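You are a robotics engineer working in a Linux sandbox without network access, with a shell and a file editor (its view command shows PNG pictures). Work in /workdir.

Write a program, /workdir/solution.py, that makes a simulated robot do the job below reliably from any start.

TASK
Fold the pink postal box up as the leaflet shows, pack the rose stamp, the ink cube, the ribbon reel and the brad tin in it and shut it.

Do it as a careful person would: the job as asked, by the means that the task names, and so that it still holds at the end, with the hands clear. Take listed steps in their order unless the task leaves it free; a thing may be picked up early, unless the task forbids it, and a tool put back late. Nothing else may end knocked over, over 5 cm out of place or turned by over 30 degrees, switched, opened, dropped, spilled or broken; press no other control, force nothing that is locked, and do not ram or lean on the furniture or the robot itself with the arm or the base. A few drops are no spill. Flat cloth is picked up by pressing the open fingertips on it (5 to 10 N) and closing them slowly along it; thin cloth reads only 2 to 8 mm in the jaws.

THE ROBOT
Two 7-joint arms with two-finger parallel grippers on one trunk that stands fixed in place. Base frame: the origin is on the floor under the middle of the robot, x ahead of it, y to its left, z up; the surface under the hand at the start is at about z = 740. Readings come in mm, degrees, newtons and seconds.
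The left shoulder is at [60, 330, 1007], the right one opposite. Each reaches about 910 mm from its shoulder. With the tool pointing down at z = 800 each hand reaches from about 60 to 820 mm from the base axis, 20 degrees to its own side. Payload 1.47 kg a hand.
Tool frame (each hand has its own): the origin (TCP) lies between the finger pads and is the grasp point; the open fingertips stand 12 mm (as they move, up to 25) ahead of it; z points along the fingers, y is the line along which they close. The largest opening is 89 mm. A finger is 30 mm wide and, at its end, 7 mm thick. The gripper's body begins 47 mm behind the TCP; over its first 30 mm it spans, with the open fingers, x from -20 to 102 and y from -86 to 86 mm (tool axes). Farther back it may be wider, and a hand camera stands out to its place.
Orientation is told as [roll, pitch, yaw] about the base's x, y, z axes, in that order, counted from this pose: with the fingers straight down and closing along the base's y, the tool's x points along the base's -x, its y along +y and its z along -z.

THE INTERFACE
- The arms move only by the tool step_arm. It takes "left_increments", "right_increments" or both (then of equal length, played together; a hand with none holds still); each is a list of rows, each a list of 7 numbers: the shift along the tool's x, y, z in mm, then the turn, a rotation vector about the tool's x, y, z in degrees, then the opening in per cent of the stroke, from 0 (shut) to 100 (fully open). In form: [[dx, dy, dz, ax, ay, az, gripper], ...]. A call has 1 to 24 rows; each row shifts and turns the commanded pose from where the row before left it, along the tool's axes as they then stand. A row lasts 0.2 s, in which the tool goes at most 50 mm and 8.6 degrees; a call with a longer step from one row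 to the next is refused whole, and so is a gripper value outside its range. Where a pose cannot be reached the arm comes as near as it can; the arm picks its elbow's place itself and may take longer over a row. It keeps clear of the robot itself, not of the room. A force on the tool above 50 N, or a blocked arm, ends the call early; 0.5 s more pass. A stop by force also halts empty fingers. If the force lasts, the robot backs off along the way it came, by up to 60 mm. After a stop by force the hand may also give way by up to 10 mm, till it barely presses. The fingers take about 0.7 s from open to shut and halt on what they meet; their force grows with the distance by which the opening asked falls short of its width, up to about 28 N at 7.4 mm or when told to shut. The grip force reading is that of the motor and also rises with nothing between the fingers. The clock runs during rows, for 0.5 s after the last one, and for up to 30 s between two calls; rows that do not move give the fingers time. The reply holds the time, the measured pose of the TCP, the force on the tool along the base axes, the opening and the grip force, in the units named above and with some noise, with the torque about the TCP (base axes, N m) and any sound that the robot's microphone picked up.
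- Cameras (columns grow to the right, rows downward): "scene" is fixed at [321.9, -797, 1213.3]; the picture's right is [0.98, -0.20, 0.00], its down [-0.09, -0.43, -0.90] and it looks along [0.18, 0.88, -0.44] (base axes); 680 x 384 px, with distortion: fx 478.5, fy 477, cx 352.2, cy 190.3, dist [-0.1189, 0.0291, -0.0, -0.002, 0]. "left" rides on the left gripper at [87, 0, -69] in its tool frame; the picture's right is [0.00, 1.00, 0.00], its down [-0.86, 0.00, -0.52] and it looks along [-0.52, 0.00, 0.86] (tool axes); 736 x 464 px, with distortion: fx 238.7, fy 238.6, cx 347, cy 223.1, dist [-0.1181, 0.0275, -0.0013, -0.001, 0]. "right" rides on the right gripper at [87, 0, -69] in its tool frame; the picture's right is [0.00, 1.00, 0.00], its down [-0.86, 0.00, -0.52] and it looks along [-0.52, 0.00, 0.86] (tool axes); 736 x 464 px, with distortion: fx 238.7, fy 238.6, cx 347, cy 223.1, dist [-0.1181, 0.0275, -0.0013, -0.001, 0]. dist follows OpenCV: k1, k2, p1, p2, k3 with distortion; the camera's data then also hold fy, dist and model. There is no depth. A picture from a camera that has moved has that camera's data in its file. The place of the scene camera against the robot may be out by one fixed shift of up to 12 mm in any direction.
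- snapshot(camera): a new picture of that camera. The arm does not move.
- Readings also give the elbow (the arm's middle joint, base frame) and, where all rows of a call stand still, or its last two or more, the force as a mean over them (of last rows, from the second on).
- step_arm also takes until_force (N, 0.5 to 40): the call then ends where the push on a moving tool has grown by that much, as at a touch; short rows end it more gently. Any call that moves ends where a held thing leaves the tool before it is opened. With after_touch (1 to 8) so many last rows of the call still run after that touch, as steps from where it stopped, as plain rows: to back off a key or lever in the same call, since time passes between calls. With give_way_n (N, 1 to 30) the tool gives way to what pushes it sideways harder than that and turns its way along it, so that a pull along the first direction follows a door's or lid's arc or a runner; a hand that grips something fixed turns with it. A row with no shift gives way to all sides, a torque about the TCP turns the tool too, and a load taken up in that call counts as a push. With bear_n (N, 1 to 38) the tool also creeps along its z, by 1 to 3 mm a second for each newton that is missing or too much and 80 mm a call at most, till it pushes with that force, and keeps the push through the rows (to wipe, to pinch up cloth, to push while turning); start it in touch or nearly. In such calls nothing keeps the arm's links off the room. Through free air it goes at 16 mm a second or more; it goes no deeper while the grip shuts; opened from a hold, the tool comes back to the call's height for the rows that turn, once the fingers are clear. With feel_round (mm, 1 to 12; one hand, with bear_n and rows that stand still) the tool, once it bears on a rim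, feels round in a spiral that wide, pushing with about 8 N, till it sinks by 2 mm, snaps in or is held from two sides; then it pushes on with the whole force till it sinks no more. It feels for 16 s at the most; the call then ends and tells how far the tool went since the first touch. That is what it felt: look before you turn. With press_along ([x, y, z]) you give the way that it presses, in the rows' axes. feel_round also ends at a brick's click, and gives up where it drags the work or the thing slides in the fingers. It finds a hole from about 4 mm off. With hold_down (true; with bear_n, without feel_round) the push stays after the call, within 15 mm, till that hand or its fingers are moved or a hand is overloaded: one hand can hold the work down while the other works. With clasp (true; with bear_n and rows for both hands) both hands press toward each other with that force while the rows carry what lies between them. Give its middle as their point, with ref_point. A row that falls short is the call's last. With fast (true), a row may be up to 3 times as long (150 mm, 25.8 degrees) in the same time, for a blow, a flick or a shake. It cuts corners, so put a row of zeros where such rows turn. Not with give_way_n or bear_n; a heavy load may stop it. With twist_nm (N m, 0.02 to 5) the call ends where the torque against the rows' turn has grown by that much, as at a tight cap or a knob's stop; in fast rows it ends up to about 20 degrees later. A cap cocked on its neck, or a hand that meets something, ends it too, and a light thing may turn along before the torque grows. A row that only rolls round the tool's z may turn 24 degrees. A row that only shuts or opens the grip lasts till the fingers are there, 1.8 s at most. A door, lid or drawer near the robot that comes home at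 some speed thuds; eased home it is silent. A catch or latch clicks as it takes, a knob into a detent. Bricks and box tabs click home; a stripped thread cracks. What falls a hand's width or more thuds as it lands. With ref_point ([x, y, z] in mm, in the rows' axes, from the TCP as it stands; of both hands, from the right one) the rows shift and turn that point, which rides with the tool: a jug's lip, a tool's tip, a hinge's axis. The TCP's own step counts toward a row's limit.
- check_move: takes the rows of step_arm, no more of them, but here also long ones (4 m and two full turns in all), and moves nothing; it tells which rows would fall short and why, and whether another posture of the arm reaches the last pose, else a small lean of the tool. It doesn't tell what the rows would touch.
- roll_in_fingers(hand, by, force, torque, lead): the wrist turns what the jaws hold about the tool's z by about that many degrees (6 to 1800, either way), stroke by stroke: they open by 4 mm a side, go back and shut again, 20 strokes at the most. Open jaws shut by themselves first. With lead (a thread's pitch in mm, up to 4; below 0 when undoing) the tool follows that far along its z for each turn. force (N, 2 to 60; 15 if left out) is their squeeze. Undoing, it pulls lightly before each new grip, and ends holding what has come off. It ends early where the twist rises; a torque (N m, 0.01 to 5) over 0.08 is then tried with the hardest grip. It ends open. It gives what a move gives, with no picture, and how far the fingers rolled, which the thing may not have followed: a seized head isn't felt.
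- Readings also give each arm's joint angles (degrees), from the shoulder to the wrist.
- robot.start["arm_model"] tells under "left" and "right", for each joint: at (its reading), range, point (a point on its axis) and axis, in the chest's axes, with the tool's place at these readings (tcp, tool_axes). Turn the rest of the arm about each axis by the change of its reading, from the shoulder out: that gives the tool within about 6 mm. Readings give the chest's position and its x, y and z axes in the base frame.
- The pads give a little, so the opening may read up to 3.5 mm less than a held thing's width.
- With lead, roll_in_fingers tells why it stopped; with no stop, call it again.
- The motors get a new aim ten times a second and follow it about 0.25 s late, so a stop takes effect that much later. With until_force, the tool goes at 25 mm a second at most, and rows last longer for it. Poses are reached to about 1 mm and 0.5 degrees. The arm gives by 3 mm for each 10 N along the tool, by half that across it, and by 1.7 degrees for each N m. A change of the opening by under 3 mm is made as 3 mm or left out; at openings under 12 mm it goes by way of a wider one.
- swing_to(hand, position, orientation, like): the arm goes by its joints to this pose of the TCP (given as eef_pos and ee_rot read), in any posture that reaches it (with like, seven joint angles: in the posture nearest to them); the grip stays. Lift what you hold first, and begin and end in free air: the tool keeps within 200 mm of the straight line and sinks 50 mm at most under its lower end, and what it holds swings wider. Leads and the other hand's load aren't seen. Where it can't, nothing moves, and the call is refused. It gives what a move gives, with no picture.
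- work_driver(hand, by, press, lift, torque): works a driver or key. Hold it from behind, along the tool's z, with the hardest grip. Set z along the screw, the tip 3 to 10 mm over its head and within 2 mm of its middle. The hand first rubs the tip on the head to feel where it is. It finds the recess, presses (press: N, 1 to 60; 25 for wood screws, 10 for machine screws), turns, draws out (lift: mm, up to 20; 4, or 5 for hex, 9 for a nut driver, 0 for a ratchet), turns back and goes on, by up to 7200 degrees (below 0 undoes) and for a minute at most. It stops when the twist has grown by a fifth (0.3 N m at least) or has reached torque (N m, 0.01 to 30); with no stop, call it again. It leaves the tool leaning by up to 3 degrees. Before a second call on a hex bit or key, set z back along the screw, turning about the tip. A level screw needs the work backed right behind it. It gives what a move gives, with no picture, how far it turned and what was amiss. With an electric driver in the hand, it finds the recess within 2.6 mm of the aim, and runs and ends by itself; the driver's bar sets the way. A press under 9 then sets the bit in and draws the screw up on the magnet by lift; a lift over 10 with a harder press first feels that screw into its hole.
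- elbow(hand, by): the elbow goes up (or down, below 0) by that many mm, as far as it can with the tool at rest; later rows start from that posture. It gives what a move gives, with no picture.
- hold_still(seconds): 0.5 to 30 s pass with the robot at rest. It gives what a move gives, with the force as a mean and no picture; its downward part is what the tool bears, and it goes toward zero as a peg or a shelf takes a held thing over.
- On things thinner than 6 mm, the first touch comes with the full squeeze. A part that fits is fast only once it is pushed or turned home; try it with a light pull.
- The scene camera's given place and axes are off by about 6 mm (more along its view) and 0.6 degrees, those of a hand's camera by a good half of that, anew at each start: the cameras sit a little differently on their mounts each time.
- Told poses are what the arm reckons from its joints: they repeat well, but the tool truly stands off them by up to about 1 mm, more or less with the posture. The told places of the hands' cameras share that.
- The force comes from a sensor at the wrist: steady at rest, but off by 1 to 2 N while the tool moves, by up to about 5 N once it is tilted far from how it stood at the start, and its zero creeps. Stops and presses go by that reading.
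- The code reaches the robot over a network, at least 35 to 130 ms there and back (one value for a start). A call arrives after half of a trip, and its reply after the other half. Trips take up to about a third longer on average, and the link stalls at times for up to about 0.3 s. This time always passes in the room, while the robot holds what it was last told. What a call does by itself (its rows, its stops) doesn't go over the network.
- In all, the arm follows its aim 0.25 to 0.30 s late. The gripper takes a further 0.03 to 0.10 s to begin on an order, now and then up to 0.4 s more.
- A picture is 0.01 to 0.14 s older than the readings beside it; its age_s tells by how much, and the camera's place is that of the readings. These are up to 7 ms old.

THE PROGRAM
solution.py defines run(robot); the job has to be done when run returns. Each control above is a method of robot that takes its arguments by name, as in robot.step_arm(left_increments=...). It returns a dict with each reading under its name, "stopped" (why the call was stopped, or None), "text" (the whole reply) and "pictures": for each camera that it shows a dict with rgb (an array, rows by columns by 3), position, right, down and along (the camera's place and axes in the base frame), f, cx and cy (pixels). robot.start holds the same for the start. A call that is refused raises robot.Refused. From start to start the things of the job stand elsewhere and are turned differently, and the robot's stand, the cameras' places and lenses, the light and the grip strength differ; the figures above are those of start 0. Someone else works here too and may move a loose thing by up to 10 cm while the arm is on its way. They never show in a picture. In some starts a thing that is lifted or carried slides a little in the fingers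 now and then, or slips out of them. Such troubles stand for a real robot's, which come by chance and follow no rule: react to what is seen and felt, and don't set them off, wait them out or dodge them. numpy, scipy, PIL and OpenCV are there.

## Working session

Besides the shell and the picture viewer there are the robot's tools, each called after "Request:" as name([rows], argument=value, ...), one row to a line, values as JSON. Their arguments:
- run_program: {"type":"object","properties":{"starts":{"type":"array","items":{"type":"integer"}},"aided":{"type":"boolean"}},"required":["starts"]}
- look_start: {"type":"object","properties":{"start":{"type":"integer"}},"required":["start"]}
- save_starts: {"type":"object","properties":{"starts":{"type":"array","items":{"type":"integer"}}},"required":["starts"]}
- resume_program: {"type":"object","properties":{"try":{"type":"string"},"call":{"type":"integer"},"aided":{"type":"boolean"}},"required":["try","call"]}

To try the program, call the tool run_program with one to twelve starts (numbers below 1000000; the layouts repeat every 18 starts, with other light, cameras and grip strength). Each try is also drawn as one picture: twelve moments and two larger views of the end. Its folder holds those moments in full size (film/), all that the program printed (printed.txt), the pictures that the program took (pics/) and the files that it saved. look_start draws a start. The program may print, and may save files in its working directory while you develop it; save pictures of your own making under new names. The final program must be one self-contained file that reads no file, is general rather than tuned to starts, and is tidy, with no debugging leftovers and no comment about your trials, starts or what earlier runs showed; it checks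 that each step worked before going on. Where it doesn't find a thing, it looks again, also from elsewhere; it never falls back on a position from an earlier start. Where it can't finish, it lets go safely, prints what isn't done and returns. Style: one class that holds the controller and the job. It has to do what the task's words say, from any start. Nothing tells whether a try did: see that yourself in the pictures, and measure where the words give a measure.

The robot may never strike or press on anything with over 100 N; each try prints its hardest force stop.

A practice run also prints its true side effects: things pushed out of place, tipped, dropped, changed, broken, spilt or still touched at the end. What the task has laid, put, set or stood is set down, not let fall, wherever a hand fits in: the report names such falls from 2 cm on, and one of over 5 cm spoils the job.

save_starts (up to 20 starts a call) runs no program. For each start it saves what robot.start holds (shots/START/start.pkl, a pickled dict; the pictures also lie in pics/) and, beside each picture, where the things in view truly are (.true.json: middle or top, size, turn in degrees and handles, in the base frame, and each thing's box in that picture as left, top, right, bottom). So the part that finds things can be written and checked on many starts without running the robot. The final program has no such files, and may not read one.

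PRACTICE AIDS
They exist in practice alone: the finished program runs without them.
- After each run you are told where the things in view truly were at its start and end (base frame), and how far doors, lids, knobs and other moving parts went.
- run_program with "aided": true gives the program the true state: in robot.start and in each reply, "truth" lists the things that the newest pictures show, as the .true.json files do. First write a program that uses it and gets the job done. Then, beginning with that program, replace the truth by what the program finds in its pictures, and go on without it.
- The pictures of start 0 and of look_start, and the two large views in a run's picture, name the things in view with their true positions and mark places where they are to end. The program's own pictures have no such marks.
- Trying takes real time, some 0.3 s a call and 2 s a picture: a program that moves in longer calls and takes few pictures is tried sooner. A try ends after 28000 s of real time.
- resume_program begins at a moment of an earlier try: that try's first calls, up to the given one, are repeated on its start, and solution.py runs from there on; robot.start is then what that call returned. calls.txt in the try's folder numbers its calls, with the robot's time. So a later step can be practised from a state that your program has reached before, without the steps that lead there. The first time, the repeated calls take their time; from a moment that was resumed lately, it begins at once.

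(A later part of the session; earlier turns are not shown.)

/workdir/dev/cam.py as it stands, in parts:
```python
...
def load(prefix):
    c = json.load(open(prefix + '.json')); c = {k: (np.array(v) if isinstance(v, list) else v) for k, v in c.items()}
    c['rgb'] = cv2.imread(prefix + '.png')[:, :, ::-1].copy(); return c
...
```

Request:
run_program(starts=[0,5], aided=true)

```text
start 0: the program ran to its end; ended at 59 s after 35 calls; force stops 1, the hardest at 50 N; side effects: none; picture: runs/043_start0/film.png
truly, at the start (base frame, mm): pink postal box middle [439.0, -4.0, 741.0], turned -164.0 degrees; rose stamp middle [595.0, 272.0, 750.0], turned 115.0 degrees; pink postal box inside top [440.0, -6.0, 743.0], turned -164.0 degrees; ink cube middle [636.0, 68.0, 750.0], turned -111.0 degrees; ribbon reel middle [673.0, -29.0, 750.0], turned 141.0 degrees; brad tin middle [655.0, -295.0, 750.0], turned -135.0 degrees; pink postal box back wall middle [469.0, -107.0, 741.0], turned to -0.0 degrees (shut 90.0, open 0.0); pink postal box right back ear middle [366.0, -137.0, 741.0], turned to 0.0 degrees (shut 90.0, open 0.0); pink postal box lid middle [498.0, -205.0, 741.0], turned to 0.0 degrees (shut 90.0, open 0.0); pink postal box right lid wing middle [406.0, -235.0, 741.0], turned to 0.0 degrees (shut 90.0, open 0.0); pink postal box inner wall middle [393.0, 154.0, 741.0], turned to -0.0 degrees (shut 90.0, open 0.0); pink postal box left back ear middle [572.0, -77.0, 741.0], turned to 0.0 degrees (shut 90.0, open 0.0); pink postal box right side middle [336.0, -34.0, 741.0], turned to -0.0 degrees (shut 90.0, open 0.0); pink postal box wall top middle [401.0, 126.0, 741.0], turned to -0.0 degrees (shut 90.0, open 0.0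); pink postal box left front ear middle [511.0, 129.0, 741.0], turned to -0.0 degrees (shut 90.0, open 0.0); pink postal box left lid wing middle [592.0, -181.0, 741.0], turned to 0.0 degrees (shut 90.0, open 0.0)
truly, at the end (base frame, mm): pink postal box middle [439.0, -3.0, 742.0], turned -163.0 degrees; rose stamp middle [595.0, 272.0, 750.0], turned 115.0 degrees; pink postal box inside top [439.0, -5.0, 743.0], turned -163.0 degrees; ink cube middle [636.0, 68.0, 750.0], turned -111.0 degrees; ribbon reel middle [673.0, -29.0, 750.0], turned 141.0 degrees; brad tin middle [655.0, -295.0, 750.0], turned -135.0 degrees; pink postal box right lid wing middle [426.0, -230.0, 761.0], turned to 87.0 degrees (shut 90.0, open 0.0); pink postal box back wall middle [470.0, -106.0, 742.0], turned to -0.0 degrees (shut 90.0, open 0.0); pink postal box right back ear middle [367.0, -137.0, 742.0], turned to 0.0 degrees (shut 90.0, open 0.0); pink postal box lid middle [499.0, -204.0, 741.0], turned to 0.0 degrees (shut 90.0, open 0.0); pink postal box left lid wing middle [573.0, -185.0, 761.0], turned to 93.1 degrees (shut 90.0, open 0.0); pink postal box left back ear middle [572.0, -75.0, 742.0], turned to -0.0 degrees (shut 90.0, open 0.0); pink postal box lid flap middle [528.0, -297.0, 742.0], turned to 0.2 degrees (shut 90.0, open 0.0); pink postal box right side middle [336.0, -35.0, 742.0], turned to 0.0 degrees (shut 90.0, open 0.0); pink postal box left side middle [541.0, 28.0, 742.0], turned to 0.0 degrees (shut 90.0, open 0.0); pink postal box front wall middle [408.0, 99.0, 742.0], turned to 0.0 degrees (shut 90.0, open 0.0)
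truly, parts that move: pink postal box back wall turns from 90 (shut) to 0 (open) degrees: -0 at the start, -0.2 to -0 on the way, -0 at the end; pink postal box right back ear turns from 90 (shut) to 0 (open) degrees: 0 at the start, 0 to 0 on the way, 0 at the end; pink postal box lid turns from 90 (shut) to 0 (open) degrees: 0 at the start, 0 to 0.2 on the way, 0 at the end; pink postal box right lid wing turns from 90 (shut) to 0 (open) degrees: 0 at the start, 0 to 153.1 on the way, 87 at the end; pink postal box inner wall turns from 90 (shut) to 0 (open) degrees: -0 at the start, -0 to -0 on the way, -0 at the end; pink postal box left back ear turns from 90 (shut) to 0 (open) degrees: 0 at the start, 0 to 0 on the way, -0 at the end; pink postal box right side turns from 90 (shut) to 0 (open) degrees: -0 at the start, -0 to -0 on the way, 0 at the end; pink postal box wall top turns from 90 (shut) to 0 (open) degrees: -0 at the start, -0 to -0 on the way, -0 at the end
hold t12 l tip[  -1.7 -160.9    3.3] F[ 0.7 -1.6 28.3] w0.0 oF[0.2 0.2 0.1] |  box 439,-5,742 -164 t0
 lift z1.1 ft2 t43.7 43.4 dz0.6 pre9.0,0.4 t22 p35.2,23.9 F9.9,1.1 | llw=34 box 440,-5,742 -164 t0
 rest t23 p50.9,6.3 F0.4,0.1 | llw=12 box 440,-5,742 -164 t0
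 half t25 p26.9,24.9 F6.0,0.1 | llw=50 box 440,-5,742 -164 t0
 held t31 p-32.3,11.5 F1.2,3.2 | llw=164 box 440,-5,742 -164 t0
DONE 0 llw=93 box 440,-5,742 -164 t0
 lift z1.1 ft3 t43.1 42.4 dz0.5 pre8.6,-0.2 t44 p30.2,27.2 F0.2,0.0 | llw=93 rlw=4 box 439,-5,742 -164 t0
 rest t45 p50.7,7.0 F0.1,0.4 | llw=93 rlw=4 box 439,-5,742 -164 t0
 half t48 p30.9,24.8 F11.1,2.4 | llw=93 rlw=36 box 439,-4,742 -163 t0
 held t53 p-29.3,14.1 F1.0,3.7 | llw=93 rlw=153 box 439,-4,742 -163 t0
DONE 0 llw=93 rlw=87 box 439,-4,742 -163 t0
STOP stopped in row 4 (right hand): the force on the tool passed its limit at 50 N (the readings are from after the stop) (hand on the other arm); the commanded pose is now the measured one
stopped t59 l tip[   0.9 -158.1  102.5] F[0.1 0.1 0. ] w0.0 oF[ 0.1  0.3 -0.2] | llw=93 rlw=87 box 439,-3,742 -163 t0
stopped t59 r tip[ -71.1 -174.3   97.4] F[ 0.1  0.3 -0.2] w88.7 oF[0.1 0.1 0. ] | llw=93 rlw=87 box 439,-3,742 -163 t0

start 5: the program ran to its end; ended at 77 s after 54 calls; force stops 1, the hardest at 69 N; side effects: none; picture: runs/043_start5/film.png
truly, at the start (base frame, mm): pink postal box middle [452.0, 7.0, 741.0], turned -178.0 degrees; rose stamp middle [657.0, 87.0, 750.0], turned -90.0 degrees; pink postal box inside top [453.0, 6.0, 743.0], turned -178.0 degrees; ink cube middle [667.0, -120.0, 750.0], turned -166.0 degrees; ribbon reel middle [646.0, -192.0, 750.0], turned -149.0 degrees; brad tin middle [603.0, -330.0, 750.0], turned -7.0 degrees; pink postal box lid flap middle [465.0, -299.0, 741.0], turned to 0.0 degrees (shut 90.0, open 0.0); pink postal box inner wall middle [446.0, 172.0, 741.0], turned to -0.0 degrees (shut 90.0, open 0.0); pink postal box wall top middle [447.0, 143.0, 741.0], turned to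 -0.0 degrees (shut 90.0, open 0.0); pink postal box left lid wing middle [557.0, -201.0, 741.0], turned to 0.0 degrees (shut 90.0, open 0.0); pink postal box lid middle [461.0, -202.0, 741.0], turned to 0.0 degrees (shut 90.0, open 0.0); pink postal box front wall middle [448.0, 114.0, 741.0], turned to -0.0 degrees (shut 90.0, open 0.0); feed table middle [454.0, 330.0, 765.0], turned -90.0 degrees; pink postal box right front ear middle [341.0, 110.0, 741.0], turned to -0.0 degrees (shut 90.0, open 0.0); pink postal box left front ear middle [555.0, 119.0, 741.0], turned to -0.0 degrees (shut 90.0, open 0.0); pink postal box right lid wing middle [364.0, -209.0, 741.0], turned to 0.0 degrees (shut 90.0, open 0.0)
truly, at the end (base frame, mm): pink postal box middle [452.0, 8.0, 742.0], turned -178.0 degrees; rose stamp middle [657.0, 87.0, 750.0], turned -90.0 degrees; pink postal box inside top [452.0, 7.0, 743.0], turned -178.0 degrees; ink cube middle [667.0, -120.0, 750.0], turned -166.0 degrees; ribbon reel middle [646.0, -192.0, 750.0], turned -149.0 degrees; brad tin middle [603.0, -330.0, 750.0], turned -7.0 degrees; pink postal box right back ear middle [349.0, -102.0, 742.0], turned to -0.0 degrees (shut 90.0, open 0.0); pink postal box right lid wing middle [363.0, -207.0, 742.0], turned to 0.3 degrees (shut 90.0, open 0.0); pink postal box back wall middle [456.0, -99.0, 742.0], turned to -0.0 degrees (shut 90.0, open 0.0); pink postal box lid middle [459.0, -201.0, 741.0], turned to 0.0 degrees (shut 90.0, open 0.0); pink postal box left lid wing middle [535.0, -201.0, 761.0], turned to 92.1 degrees (shut 90.0, open 0.0); pink postal box left back ear middle [563.0, -95.0, 742.0], turned to 0.0 degrees (shut 90.0, open 0.0); pink postal box right side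 middle [345.0, 5.0, 742.0], turned to -0.0 degrees (shut 90.0, open 0.0); pink postal box lid flap middle [462.0, -298.0, 742.0], turned to 0.0 degrees (shut 90.0, open 0.0); pink postal box left side middle [559.0, 12.0, 742.0], turned to 0.0 degrees (shut 90.0, open 0.0); pink postal box front wall middle [449.0, 116.0, 742.0], turned to 0.0 degrees (shut 90.0, open 0.0)
truly, parts that move: pink postal box lid flap turns from 90 (shut) to 0 (open) degrees: 0 at the start, 0 to 0 on the way, 0 at the end; pink postal box inner wall turns from 90 (shut) to 0 (open) degrees: -0 at the start, -0 to -0 on the way, -0 at the end; pink postal box wall top turns from 90 (shut) to 0 (open) degrees: -0 at the start, -0 to -0 on the way, -0 at the end; pink postal box left lid wing turns from 90 (shut) to 0 (open) degrees: 0 at the start, 0 to 161.4 on the way, 92.1 at the end; pink postal box lid turns from 90 (shut) to 0 (open) degrees: 0 at the start, 0 to 0.2 on the way, 0 at the end; pink postal box front wall turns from 90 (shut) to 0 (open) degrees: -0 at the start, -0 to -0 on the way, 0 at the end; pink postal box right front ear turns from 90 (shut) to 0 (open) degrees: -0 at the start, -0 to -0 on the way, -0 at the end; pink postal box left front ear turns from 90 (shut) to 0 (open) degrees: -0 at the start, -0 to -0 on the way, -0 at the end
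hold t12 l tip[  -0.3 -159.8    3.1] F[ 2.3 -2.2 27.7] w0.0 oF[-0.1  0.   0.1] |  box 452,7,742 -178 t0
 lift z1.2 ft2 t43.7 43.0 dz1.4 pre9.5,0.0 t21 p34.6,25.4 F8.9,1.0 | llw=35 box 453,7,742 -178 t0
 rest t22 p50.5,7.4 F-0.0,0.1 | llw=12 box 453,7,742 -178 t0
 half t24 p27.5,26.3 F6.2,0.6 | llw=49 box 453,7,742 -178 t0
 held t31 p-32.3,13.1 F2.6,2.5 | llw=161 box 453,7,742 -178 t0
DONE 0 llw=92 box 453,7,742 -178 t0
 lift z1.2 ft2 t42.5 33.8 dz2.9 pre0.3,-0.6 t42 p21.8,27.8 F-0.1,0.0 | llw=92 box 453,7,742 -178 t0
 rest t43 p43.9,7.8 F-0.1,0.1 | llw=92 box 453,7,742 -178 t0
 half t46 p24.2,27.1 F-0.1,0.1 | llw=92 box 453,7,742 -178 t0
 lift z1.6 ft1 t38.7 29.7 dz2.8 pre0.2,0.0 t57 p16.8,27.4 F-0.0,-0.2 | llw=92 box 453,7,742 -178 t0
 rest t58 p39.4,6.7 F0.2,-0.1 | llw=92 box 453,7,742 -178 t0
 half t60 p24.6,26.4 F-0.1,0.0 | llw=92 box 453,7,742 -178 t0
 lift z1.7 ft2 t40.1 30.8 dz3.1 pre-0.3,0.1 t69 p18.4,28.3 F-0.1,-0.1 | llw=92 box 453,7,742 -178 t0
 rest t70 p40.4,7.2 F-0.1,0.1 | llw=92 box 453,7,742 -178 t0
 half t73 p23.8,26.8 F-0.0,-0.1 | llw=92 box 453,7,742 -178 t0
STOP stopped in row 5 (left hand): the force on the tool passed its limit at 69 N (the readings are from after the stop) (hand on the other arm); the commanded pose is now the measured one
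stopped t77 l tip[  -2.3 -142.8  107.1] F[ 4.1  3.7 -2.9] w0.0 oF[-0.3  2.5  1.4] | llw=92 box 452,8,742 -178 t0
stopped t77 r tip[ -94.5 -145.8   89.6] F[-0.3  2.5  1.4] w88.8 oF[ 4.1  3.7 -2.9] | llw=92 box 452,8,742 -178 t0
```

```bash
cd /workdir
cat > dev/reach.py <<'EOF'
import json,glob,numpy as np,pickle
from scipy.spatial.transform import Rotation as Rot
def lay(k):
    T={}
    for f in glob.glob(f'/workdir/shots/{k}/pics/*.true.json'):
        j=json.load(open(f)); j=j if isinstance(j,list) else j.get('things',j.get('truth'))
        for t in j: T[t['name']]=t
    return T
if __name__=='__main__':
  P={'sideFar K':('K',(88,-50,1),(4,0)),'sideNear K':('K',(-88,-50,1),(-4,0)),'base F':('F',(0,25,3),(0,40)),'base K':('K',(0,-40,3),(0,-40)),'earFar F':('F',(105,125,20),(0,10)),'inner F':('F',(-30,195,1),(0,0)),'roll F':('F',(-30,50,70),(-15,0)),'top K':('K',(58,78,55),(0,-20)),'lid F':('F',(0,-160,3),(0,32)),'wingFar K':('K',(80,-240,1),(4,0)),'wingNear':('K',(-80,-240,1),(-4,0)),'flap K':('K',(0,-340,1),(0,0))}
  print('  cx   cy yaw',*[n[:9].rjust(9) for n in P])
  for k in range(18):
    T=lay(k); b=T['pink postal box']; c=np.array(b['centre']); yaw=b['yaw']
    st=pickle.load(open(f'/workdir/shots/{k}/start.pkl','rb')); ch=np.array(st['chest position']); A=np.array(st['chest axes'])
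    m=1 if np.cos(np.radians(yaw))<0 else -1
    B=Rot.from_euler('z',yaw-180*(m>0),degrees=True).as_matrix()@np.diag([1,m,1])
    o=[]
    for n,(h,p,l) in P.items():
        sh=ch+A.T@np.array([60,330*m*(1 if h=='F' else -1),0])
        a=np.hypot(*l); d=np.array([0,0,1.]) if not a else np.array([l[0]/a*np.sin(np.radians(a)),l[1]/a*np.sin(np.radians(a)),np.cos(np.radians(a))])
        w=np.array([c[0],c[1],740])+B@(np.array(p)+d*271)
        o.append(np.linalg.norm(w-sh))
    print(f'{k:2} {c[0]:.0f} {c[1]:4.0f} {(yaw-180*(m>0)+180)%360-180:3.0f}',*[f'{x:9.0f}' for x in o])
EOF
python3 dev/reach.py
```

```text
  cx   cy yaw sideFar K sideNear     base F    base K  earFar F   inner F    roll F     top K     lid F wingFar K  wingNear    flap K
 0 439   -4  16       583       382       359       458       455       335       418       549       520       554       357       473
 1 442   17   1       574       404       399       412       504       368       392       554       506       497       306       388
 2 513   88 -49       573       580       616       406       685       588       450       604       509       385       394       277
 3 470  -68   4       616       465       432       440       536       399       380       603       496       515       338       391
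 4 445  161 -29       602       566       485       418       565       454       337       623       421       425       376       293
 5 452    7   2       579       403       409       422       513       378       406       557       520       509       316       404
 6 559   60 -13       671       530       552       489       653       519       463       662       573       558       392       426
 7 455  -61  -7       536       366       465       377       571       435       451       516       567       464       271       360
 8 407   77  18       608       418       298       464       398       270       341       580       444       556       359       460
 9 536 -225 -18       562       370       652       425       759       623       623       533       741       519       321       430
10 385   -8 -18       477       371       418       290       521       385       363       476       478       351       200       220
11 495  111 -19       631       533       504       440       598       471       388       635       491       486       360       345
12 409  -51   2       513       332       392       367       493       364       421       488       531       458       261       366
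13 378   16 -15       489       383       393       302       496       360       341       489       457       362       213       231
14 409 -170  -6       461       267       481       335       582       455       512       430       623       431       236       360
15 400    9   2       536       370       359       374       463       329       369       517       481       459       267       352
16 466 -192  23       541       331       475       496       542       466       597       490       678       592       426       566
17 414   24   9       567       386       346       417       448       317       374       543       482       507       311       408
```

```bash
cd /workdir && python3 - <<'EOF'
import pickle,numpy as np
st=pickle.load(open('shots/0/start.pkl','rb'))
for h in ('left','right'):
    m=st['arm_model'][h]; print(h,{k:m[k] for k in m if k not in('axis','point')})
print([k for k in st]); print(st['text'][-700:])
for k in (2,9,16):
    st=pickle.load(open(f'shots/{k}/start.pkl','rb')); print(k,st['chest position'],st['left_eef_pos'],st['right_eef_pos'],st['left_ee_rot'])
import glob
for f in ['runs/043_start0','runs/043_start5']:
  for r in pickle.load(open(f+'/rec.pkl','rb'))[::7]:
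    print(r[0],np.round(r[2][0]),np.round(r[5]))
EOF
cat dev/arm.py
```

```text
left {'at': [66.79, -19.04, -42.62, 114.17, -12.94, 80.34, -151.99], 'range': [[-175.0, 175.0], [-116.0, 118.0], [-175.0, 175.0], [-3.0, 181.0], [-175.0, 175.0], [-95.0, 178.0], [-175.0, 175.0]], 'slides': [False, False, False, False, False, False, False], 'tcp': [453.9, 213.6, 59.6], 'tool_axes': [[-1.0, -0.0006, 0.0004], [-0.0006, 1.0, 0.0], [-0.0004, 0.0, -1.0]]}
right {'at': [83.33, -18.35, -49.79, 115.3, -14.25, 77.19, -141.75], 'range': [[-175.0, 175.0], [-116.0, 118.0], [-175.0, 175.0], [-3.0, 181.0], [-175.0, 175.0], [-95.0, 178.0], [-175.0, 175.0]], 'slides': [False, False, False, False, False, False, False], 'tcp': [439.6, -145.1, 39.2], 'tool_axes': [[-1.0, 0.0001, 0.0003], [0.0001, 1.0, 0.0002], [-0.0003, 0.0002, -1.0]]}
['stopped', 'text', 't', 'left_eef_pos', 'left_ee_rot', 'left_wrist_force', 'left_moment', 'left_grip_width', 'left_finger_force', 'left_joint angles', 'left_elbow', 'right_eef_pos', 'right_ee_rot', 'right_wrist_force', 'right_moment', 'right_grip_width', 'right_finger_force', 'right_joint angles', 'right_elbow', 'chest position', 'chest axes', 'pictures', 'arm_model']
t: 0.0
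left_eef_pos: [453.8, 213.8, 1066.6]
left_ee_rot: [0.0, 0.0, 0.1]
left_wrist_force: [0.0, 0.0, 0.0]
left_moment: [0.0, 0.0, 0.0]
left_grip_width: 88.7
left_finger_force: 0.0
left_joint angles: [66.8, -19.0, -42.6, 114.2, -12.9, 80.3, -152.0]
left_elbow: [69.1, 397.9, 1297.1]
right_eef_pos: [439.5, -144.9, 1046.1]
right_ee_rot: [0.0, 0.0, 0.0]
right_wrist_force: [0.0, 0.0, 0.0]
right_moment: [0.0, 0.0, 0.0]
right_grip_width: 88.7
right_finger_force: 0.0
right_joint angles: [83.3, -18.4, -49.8, 115.3, -14.3, 77.2, -141.7]
right_elbow: [93.0, -394.2, 1295.9]
chest position: [-0.1, -0.1, 1006.9]
chest axes: [[1.0, 0.0004, 0.0], [-0.0004, 1.0, 0.0], [0.0, 0.0, 1.0]]
2 [0.0, 0.1, 1006.9] [439.8, 145.9, 1068.5] [418.3, -198.0, 1039.7] [0.0, 0.0, 0.1]
9 [0.2, -0.0, 1007.1] [384.1, 75.4, 1054.6] [394.9, -241.9, 1083.1] [0.0, 0.0, 0.0]
16 [0.0, 0.1, 1006.9] [387.9, 54.5, 1081.6] [452.8, -282.9, 977.4] [0.0, 0.0, 0.1]
right [ 412. -272.  882.] [ 58. -21. -48. 146. -20.  50. -81.]
right [ 594. -215.  842.] [ 26.  27. -16. 102.   8.  57.  81.]
right [ 571. -217.  779.] [ 26.  29. -14. 111.  10.  45.  80.]
right [ 427. -258.  759.] [ 28.   7. -16. 153.   8.  16.  79.]
right [ 424. -260.  763.] [ 28.   6. -16. 154.   7.  16.  79.]
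right [ 360. -247.  882.] [ 57. -32. -41. 154. -26.  53. -56.]
right [ 553. -234.  842.] [ 21.  19. -11. 114.   6.  53.  95.]
right [ 529. -231.  781.] [ 22.  22. -10. 122.   7.  41.  94.]
right [ 378. -236.  760.] [ 24.   0.  -8. 161.  -5.  14. 109.]
right [ 384. -236.  764.] [ 23.   0.  -7. 160.  -4.  15. 108.]
right [ 386. -236.  759.] [ 25.   2.  -9. 160.  -4.  14. 108.]
left [ 456. -139.  764.] [  12.   42.   37.  116.   16.    5. -158.]
right [ 388. -235.  759.] [ 23.   2.  -7. 159.  -4.  14. 108.]
right [ 376. -236.  809.] [ 22. -12.  -5. 161.  -5.  26. 109.]
import numpy as np, pickle
from scipy.spatial.transform import Rotation as Rot
M = pickle.load(open('/workdir/shots/0/start.pkl','rb'))['arm_model']
def fk(h, q):
    m = M[h]; R = np.eye(3); t = np.array([0, 0, 1007.0]); P = []; A = []
    for a, p, q0, qi in zip(m['axis'], m['point'], m['at'], q):
        a = R @ np.array(a); p = R @ np.array(p) + t
        D = Rot.from_rotvec(a * np.radians(qi - q0)).as_matrix()
        R = D @ R; t = D @ (t - p) + p; P.append(p); A.append(a)
    return R @ np.array(m['tcp']) + t, R @ np.array(m['tool_axes']).T, np.array(P), np.array(A)
```

View /workdir/pics/grip.png

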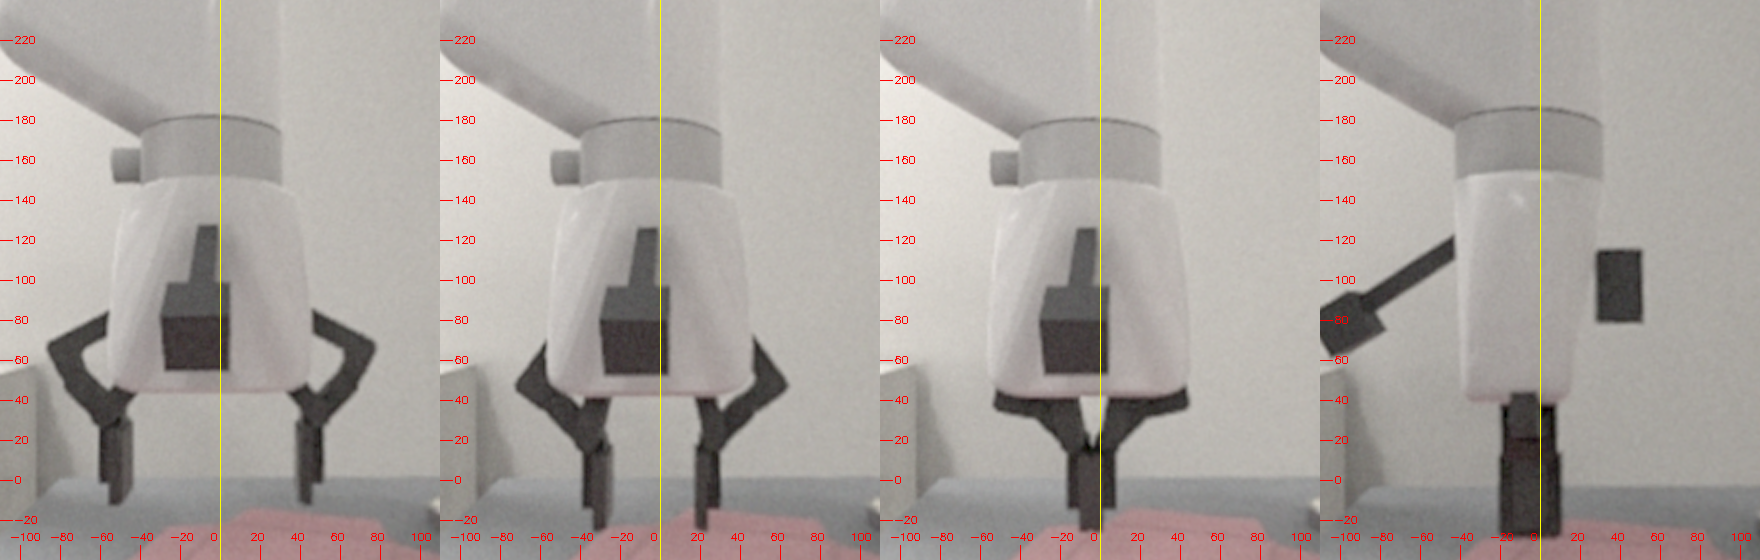

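```bash
cd /workdir && ls dev runs | head -120
```

```text
dev:
arm.py
base.py
cam.py
e.py
e_ab.py
fitk.py
mock.py
reach.py

runs:
002_start0
003_start0
004_start0
005_start0
006_start0
007_start0
008_start0
009_start0
010_start0
011_start0
012_start0
013_start0
014_start0
015_start0
016_start0
017_start0
018_start0
018_start2
018_start3
018_start9
019_start0
020_start0
021_start0
021_start17
021_start5
022_start0
022_start5
023_start0
023_start5
024_start0
024_start17
024_start5
025_start0
025_start17
025_start5
026_start0
026_start5
027_start0
028_start0
029_start0
029_start17
029_start5
030_start0
031_start0
032_start0
033_start0
034_start0
035_start17
036_start17
037_start17
038_start17
039_start17
040_start17
041_start17
042_start0
042_start17
042_start5
043_start0
043_start5
```

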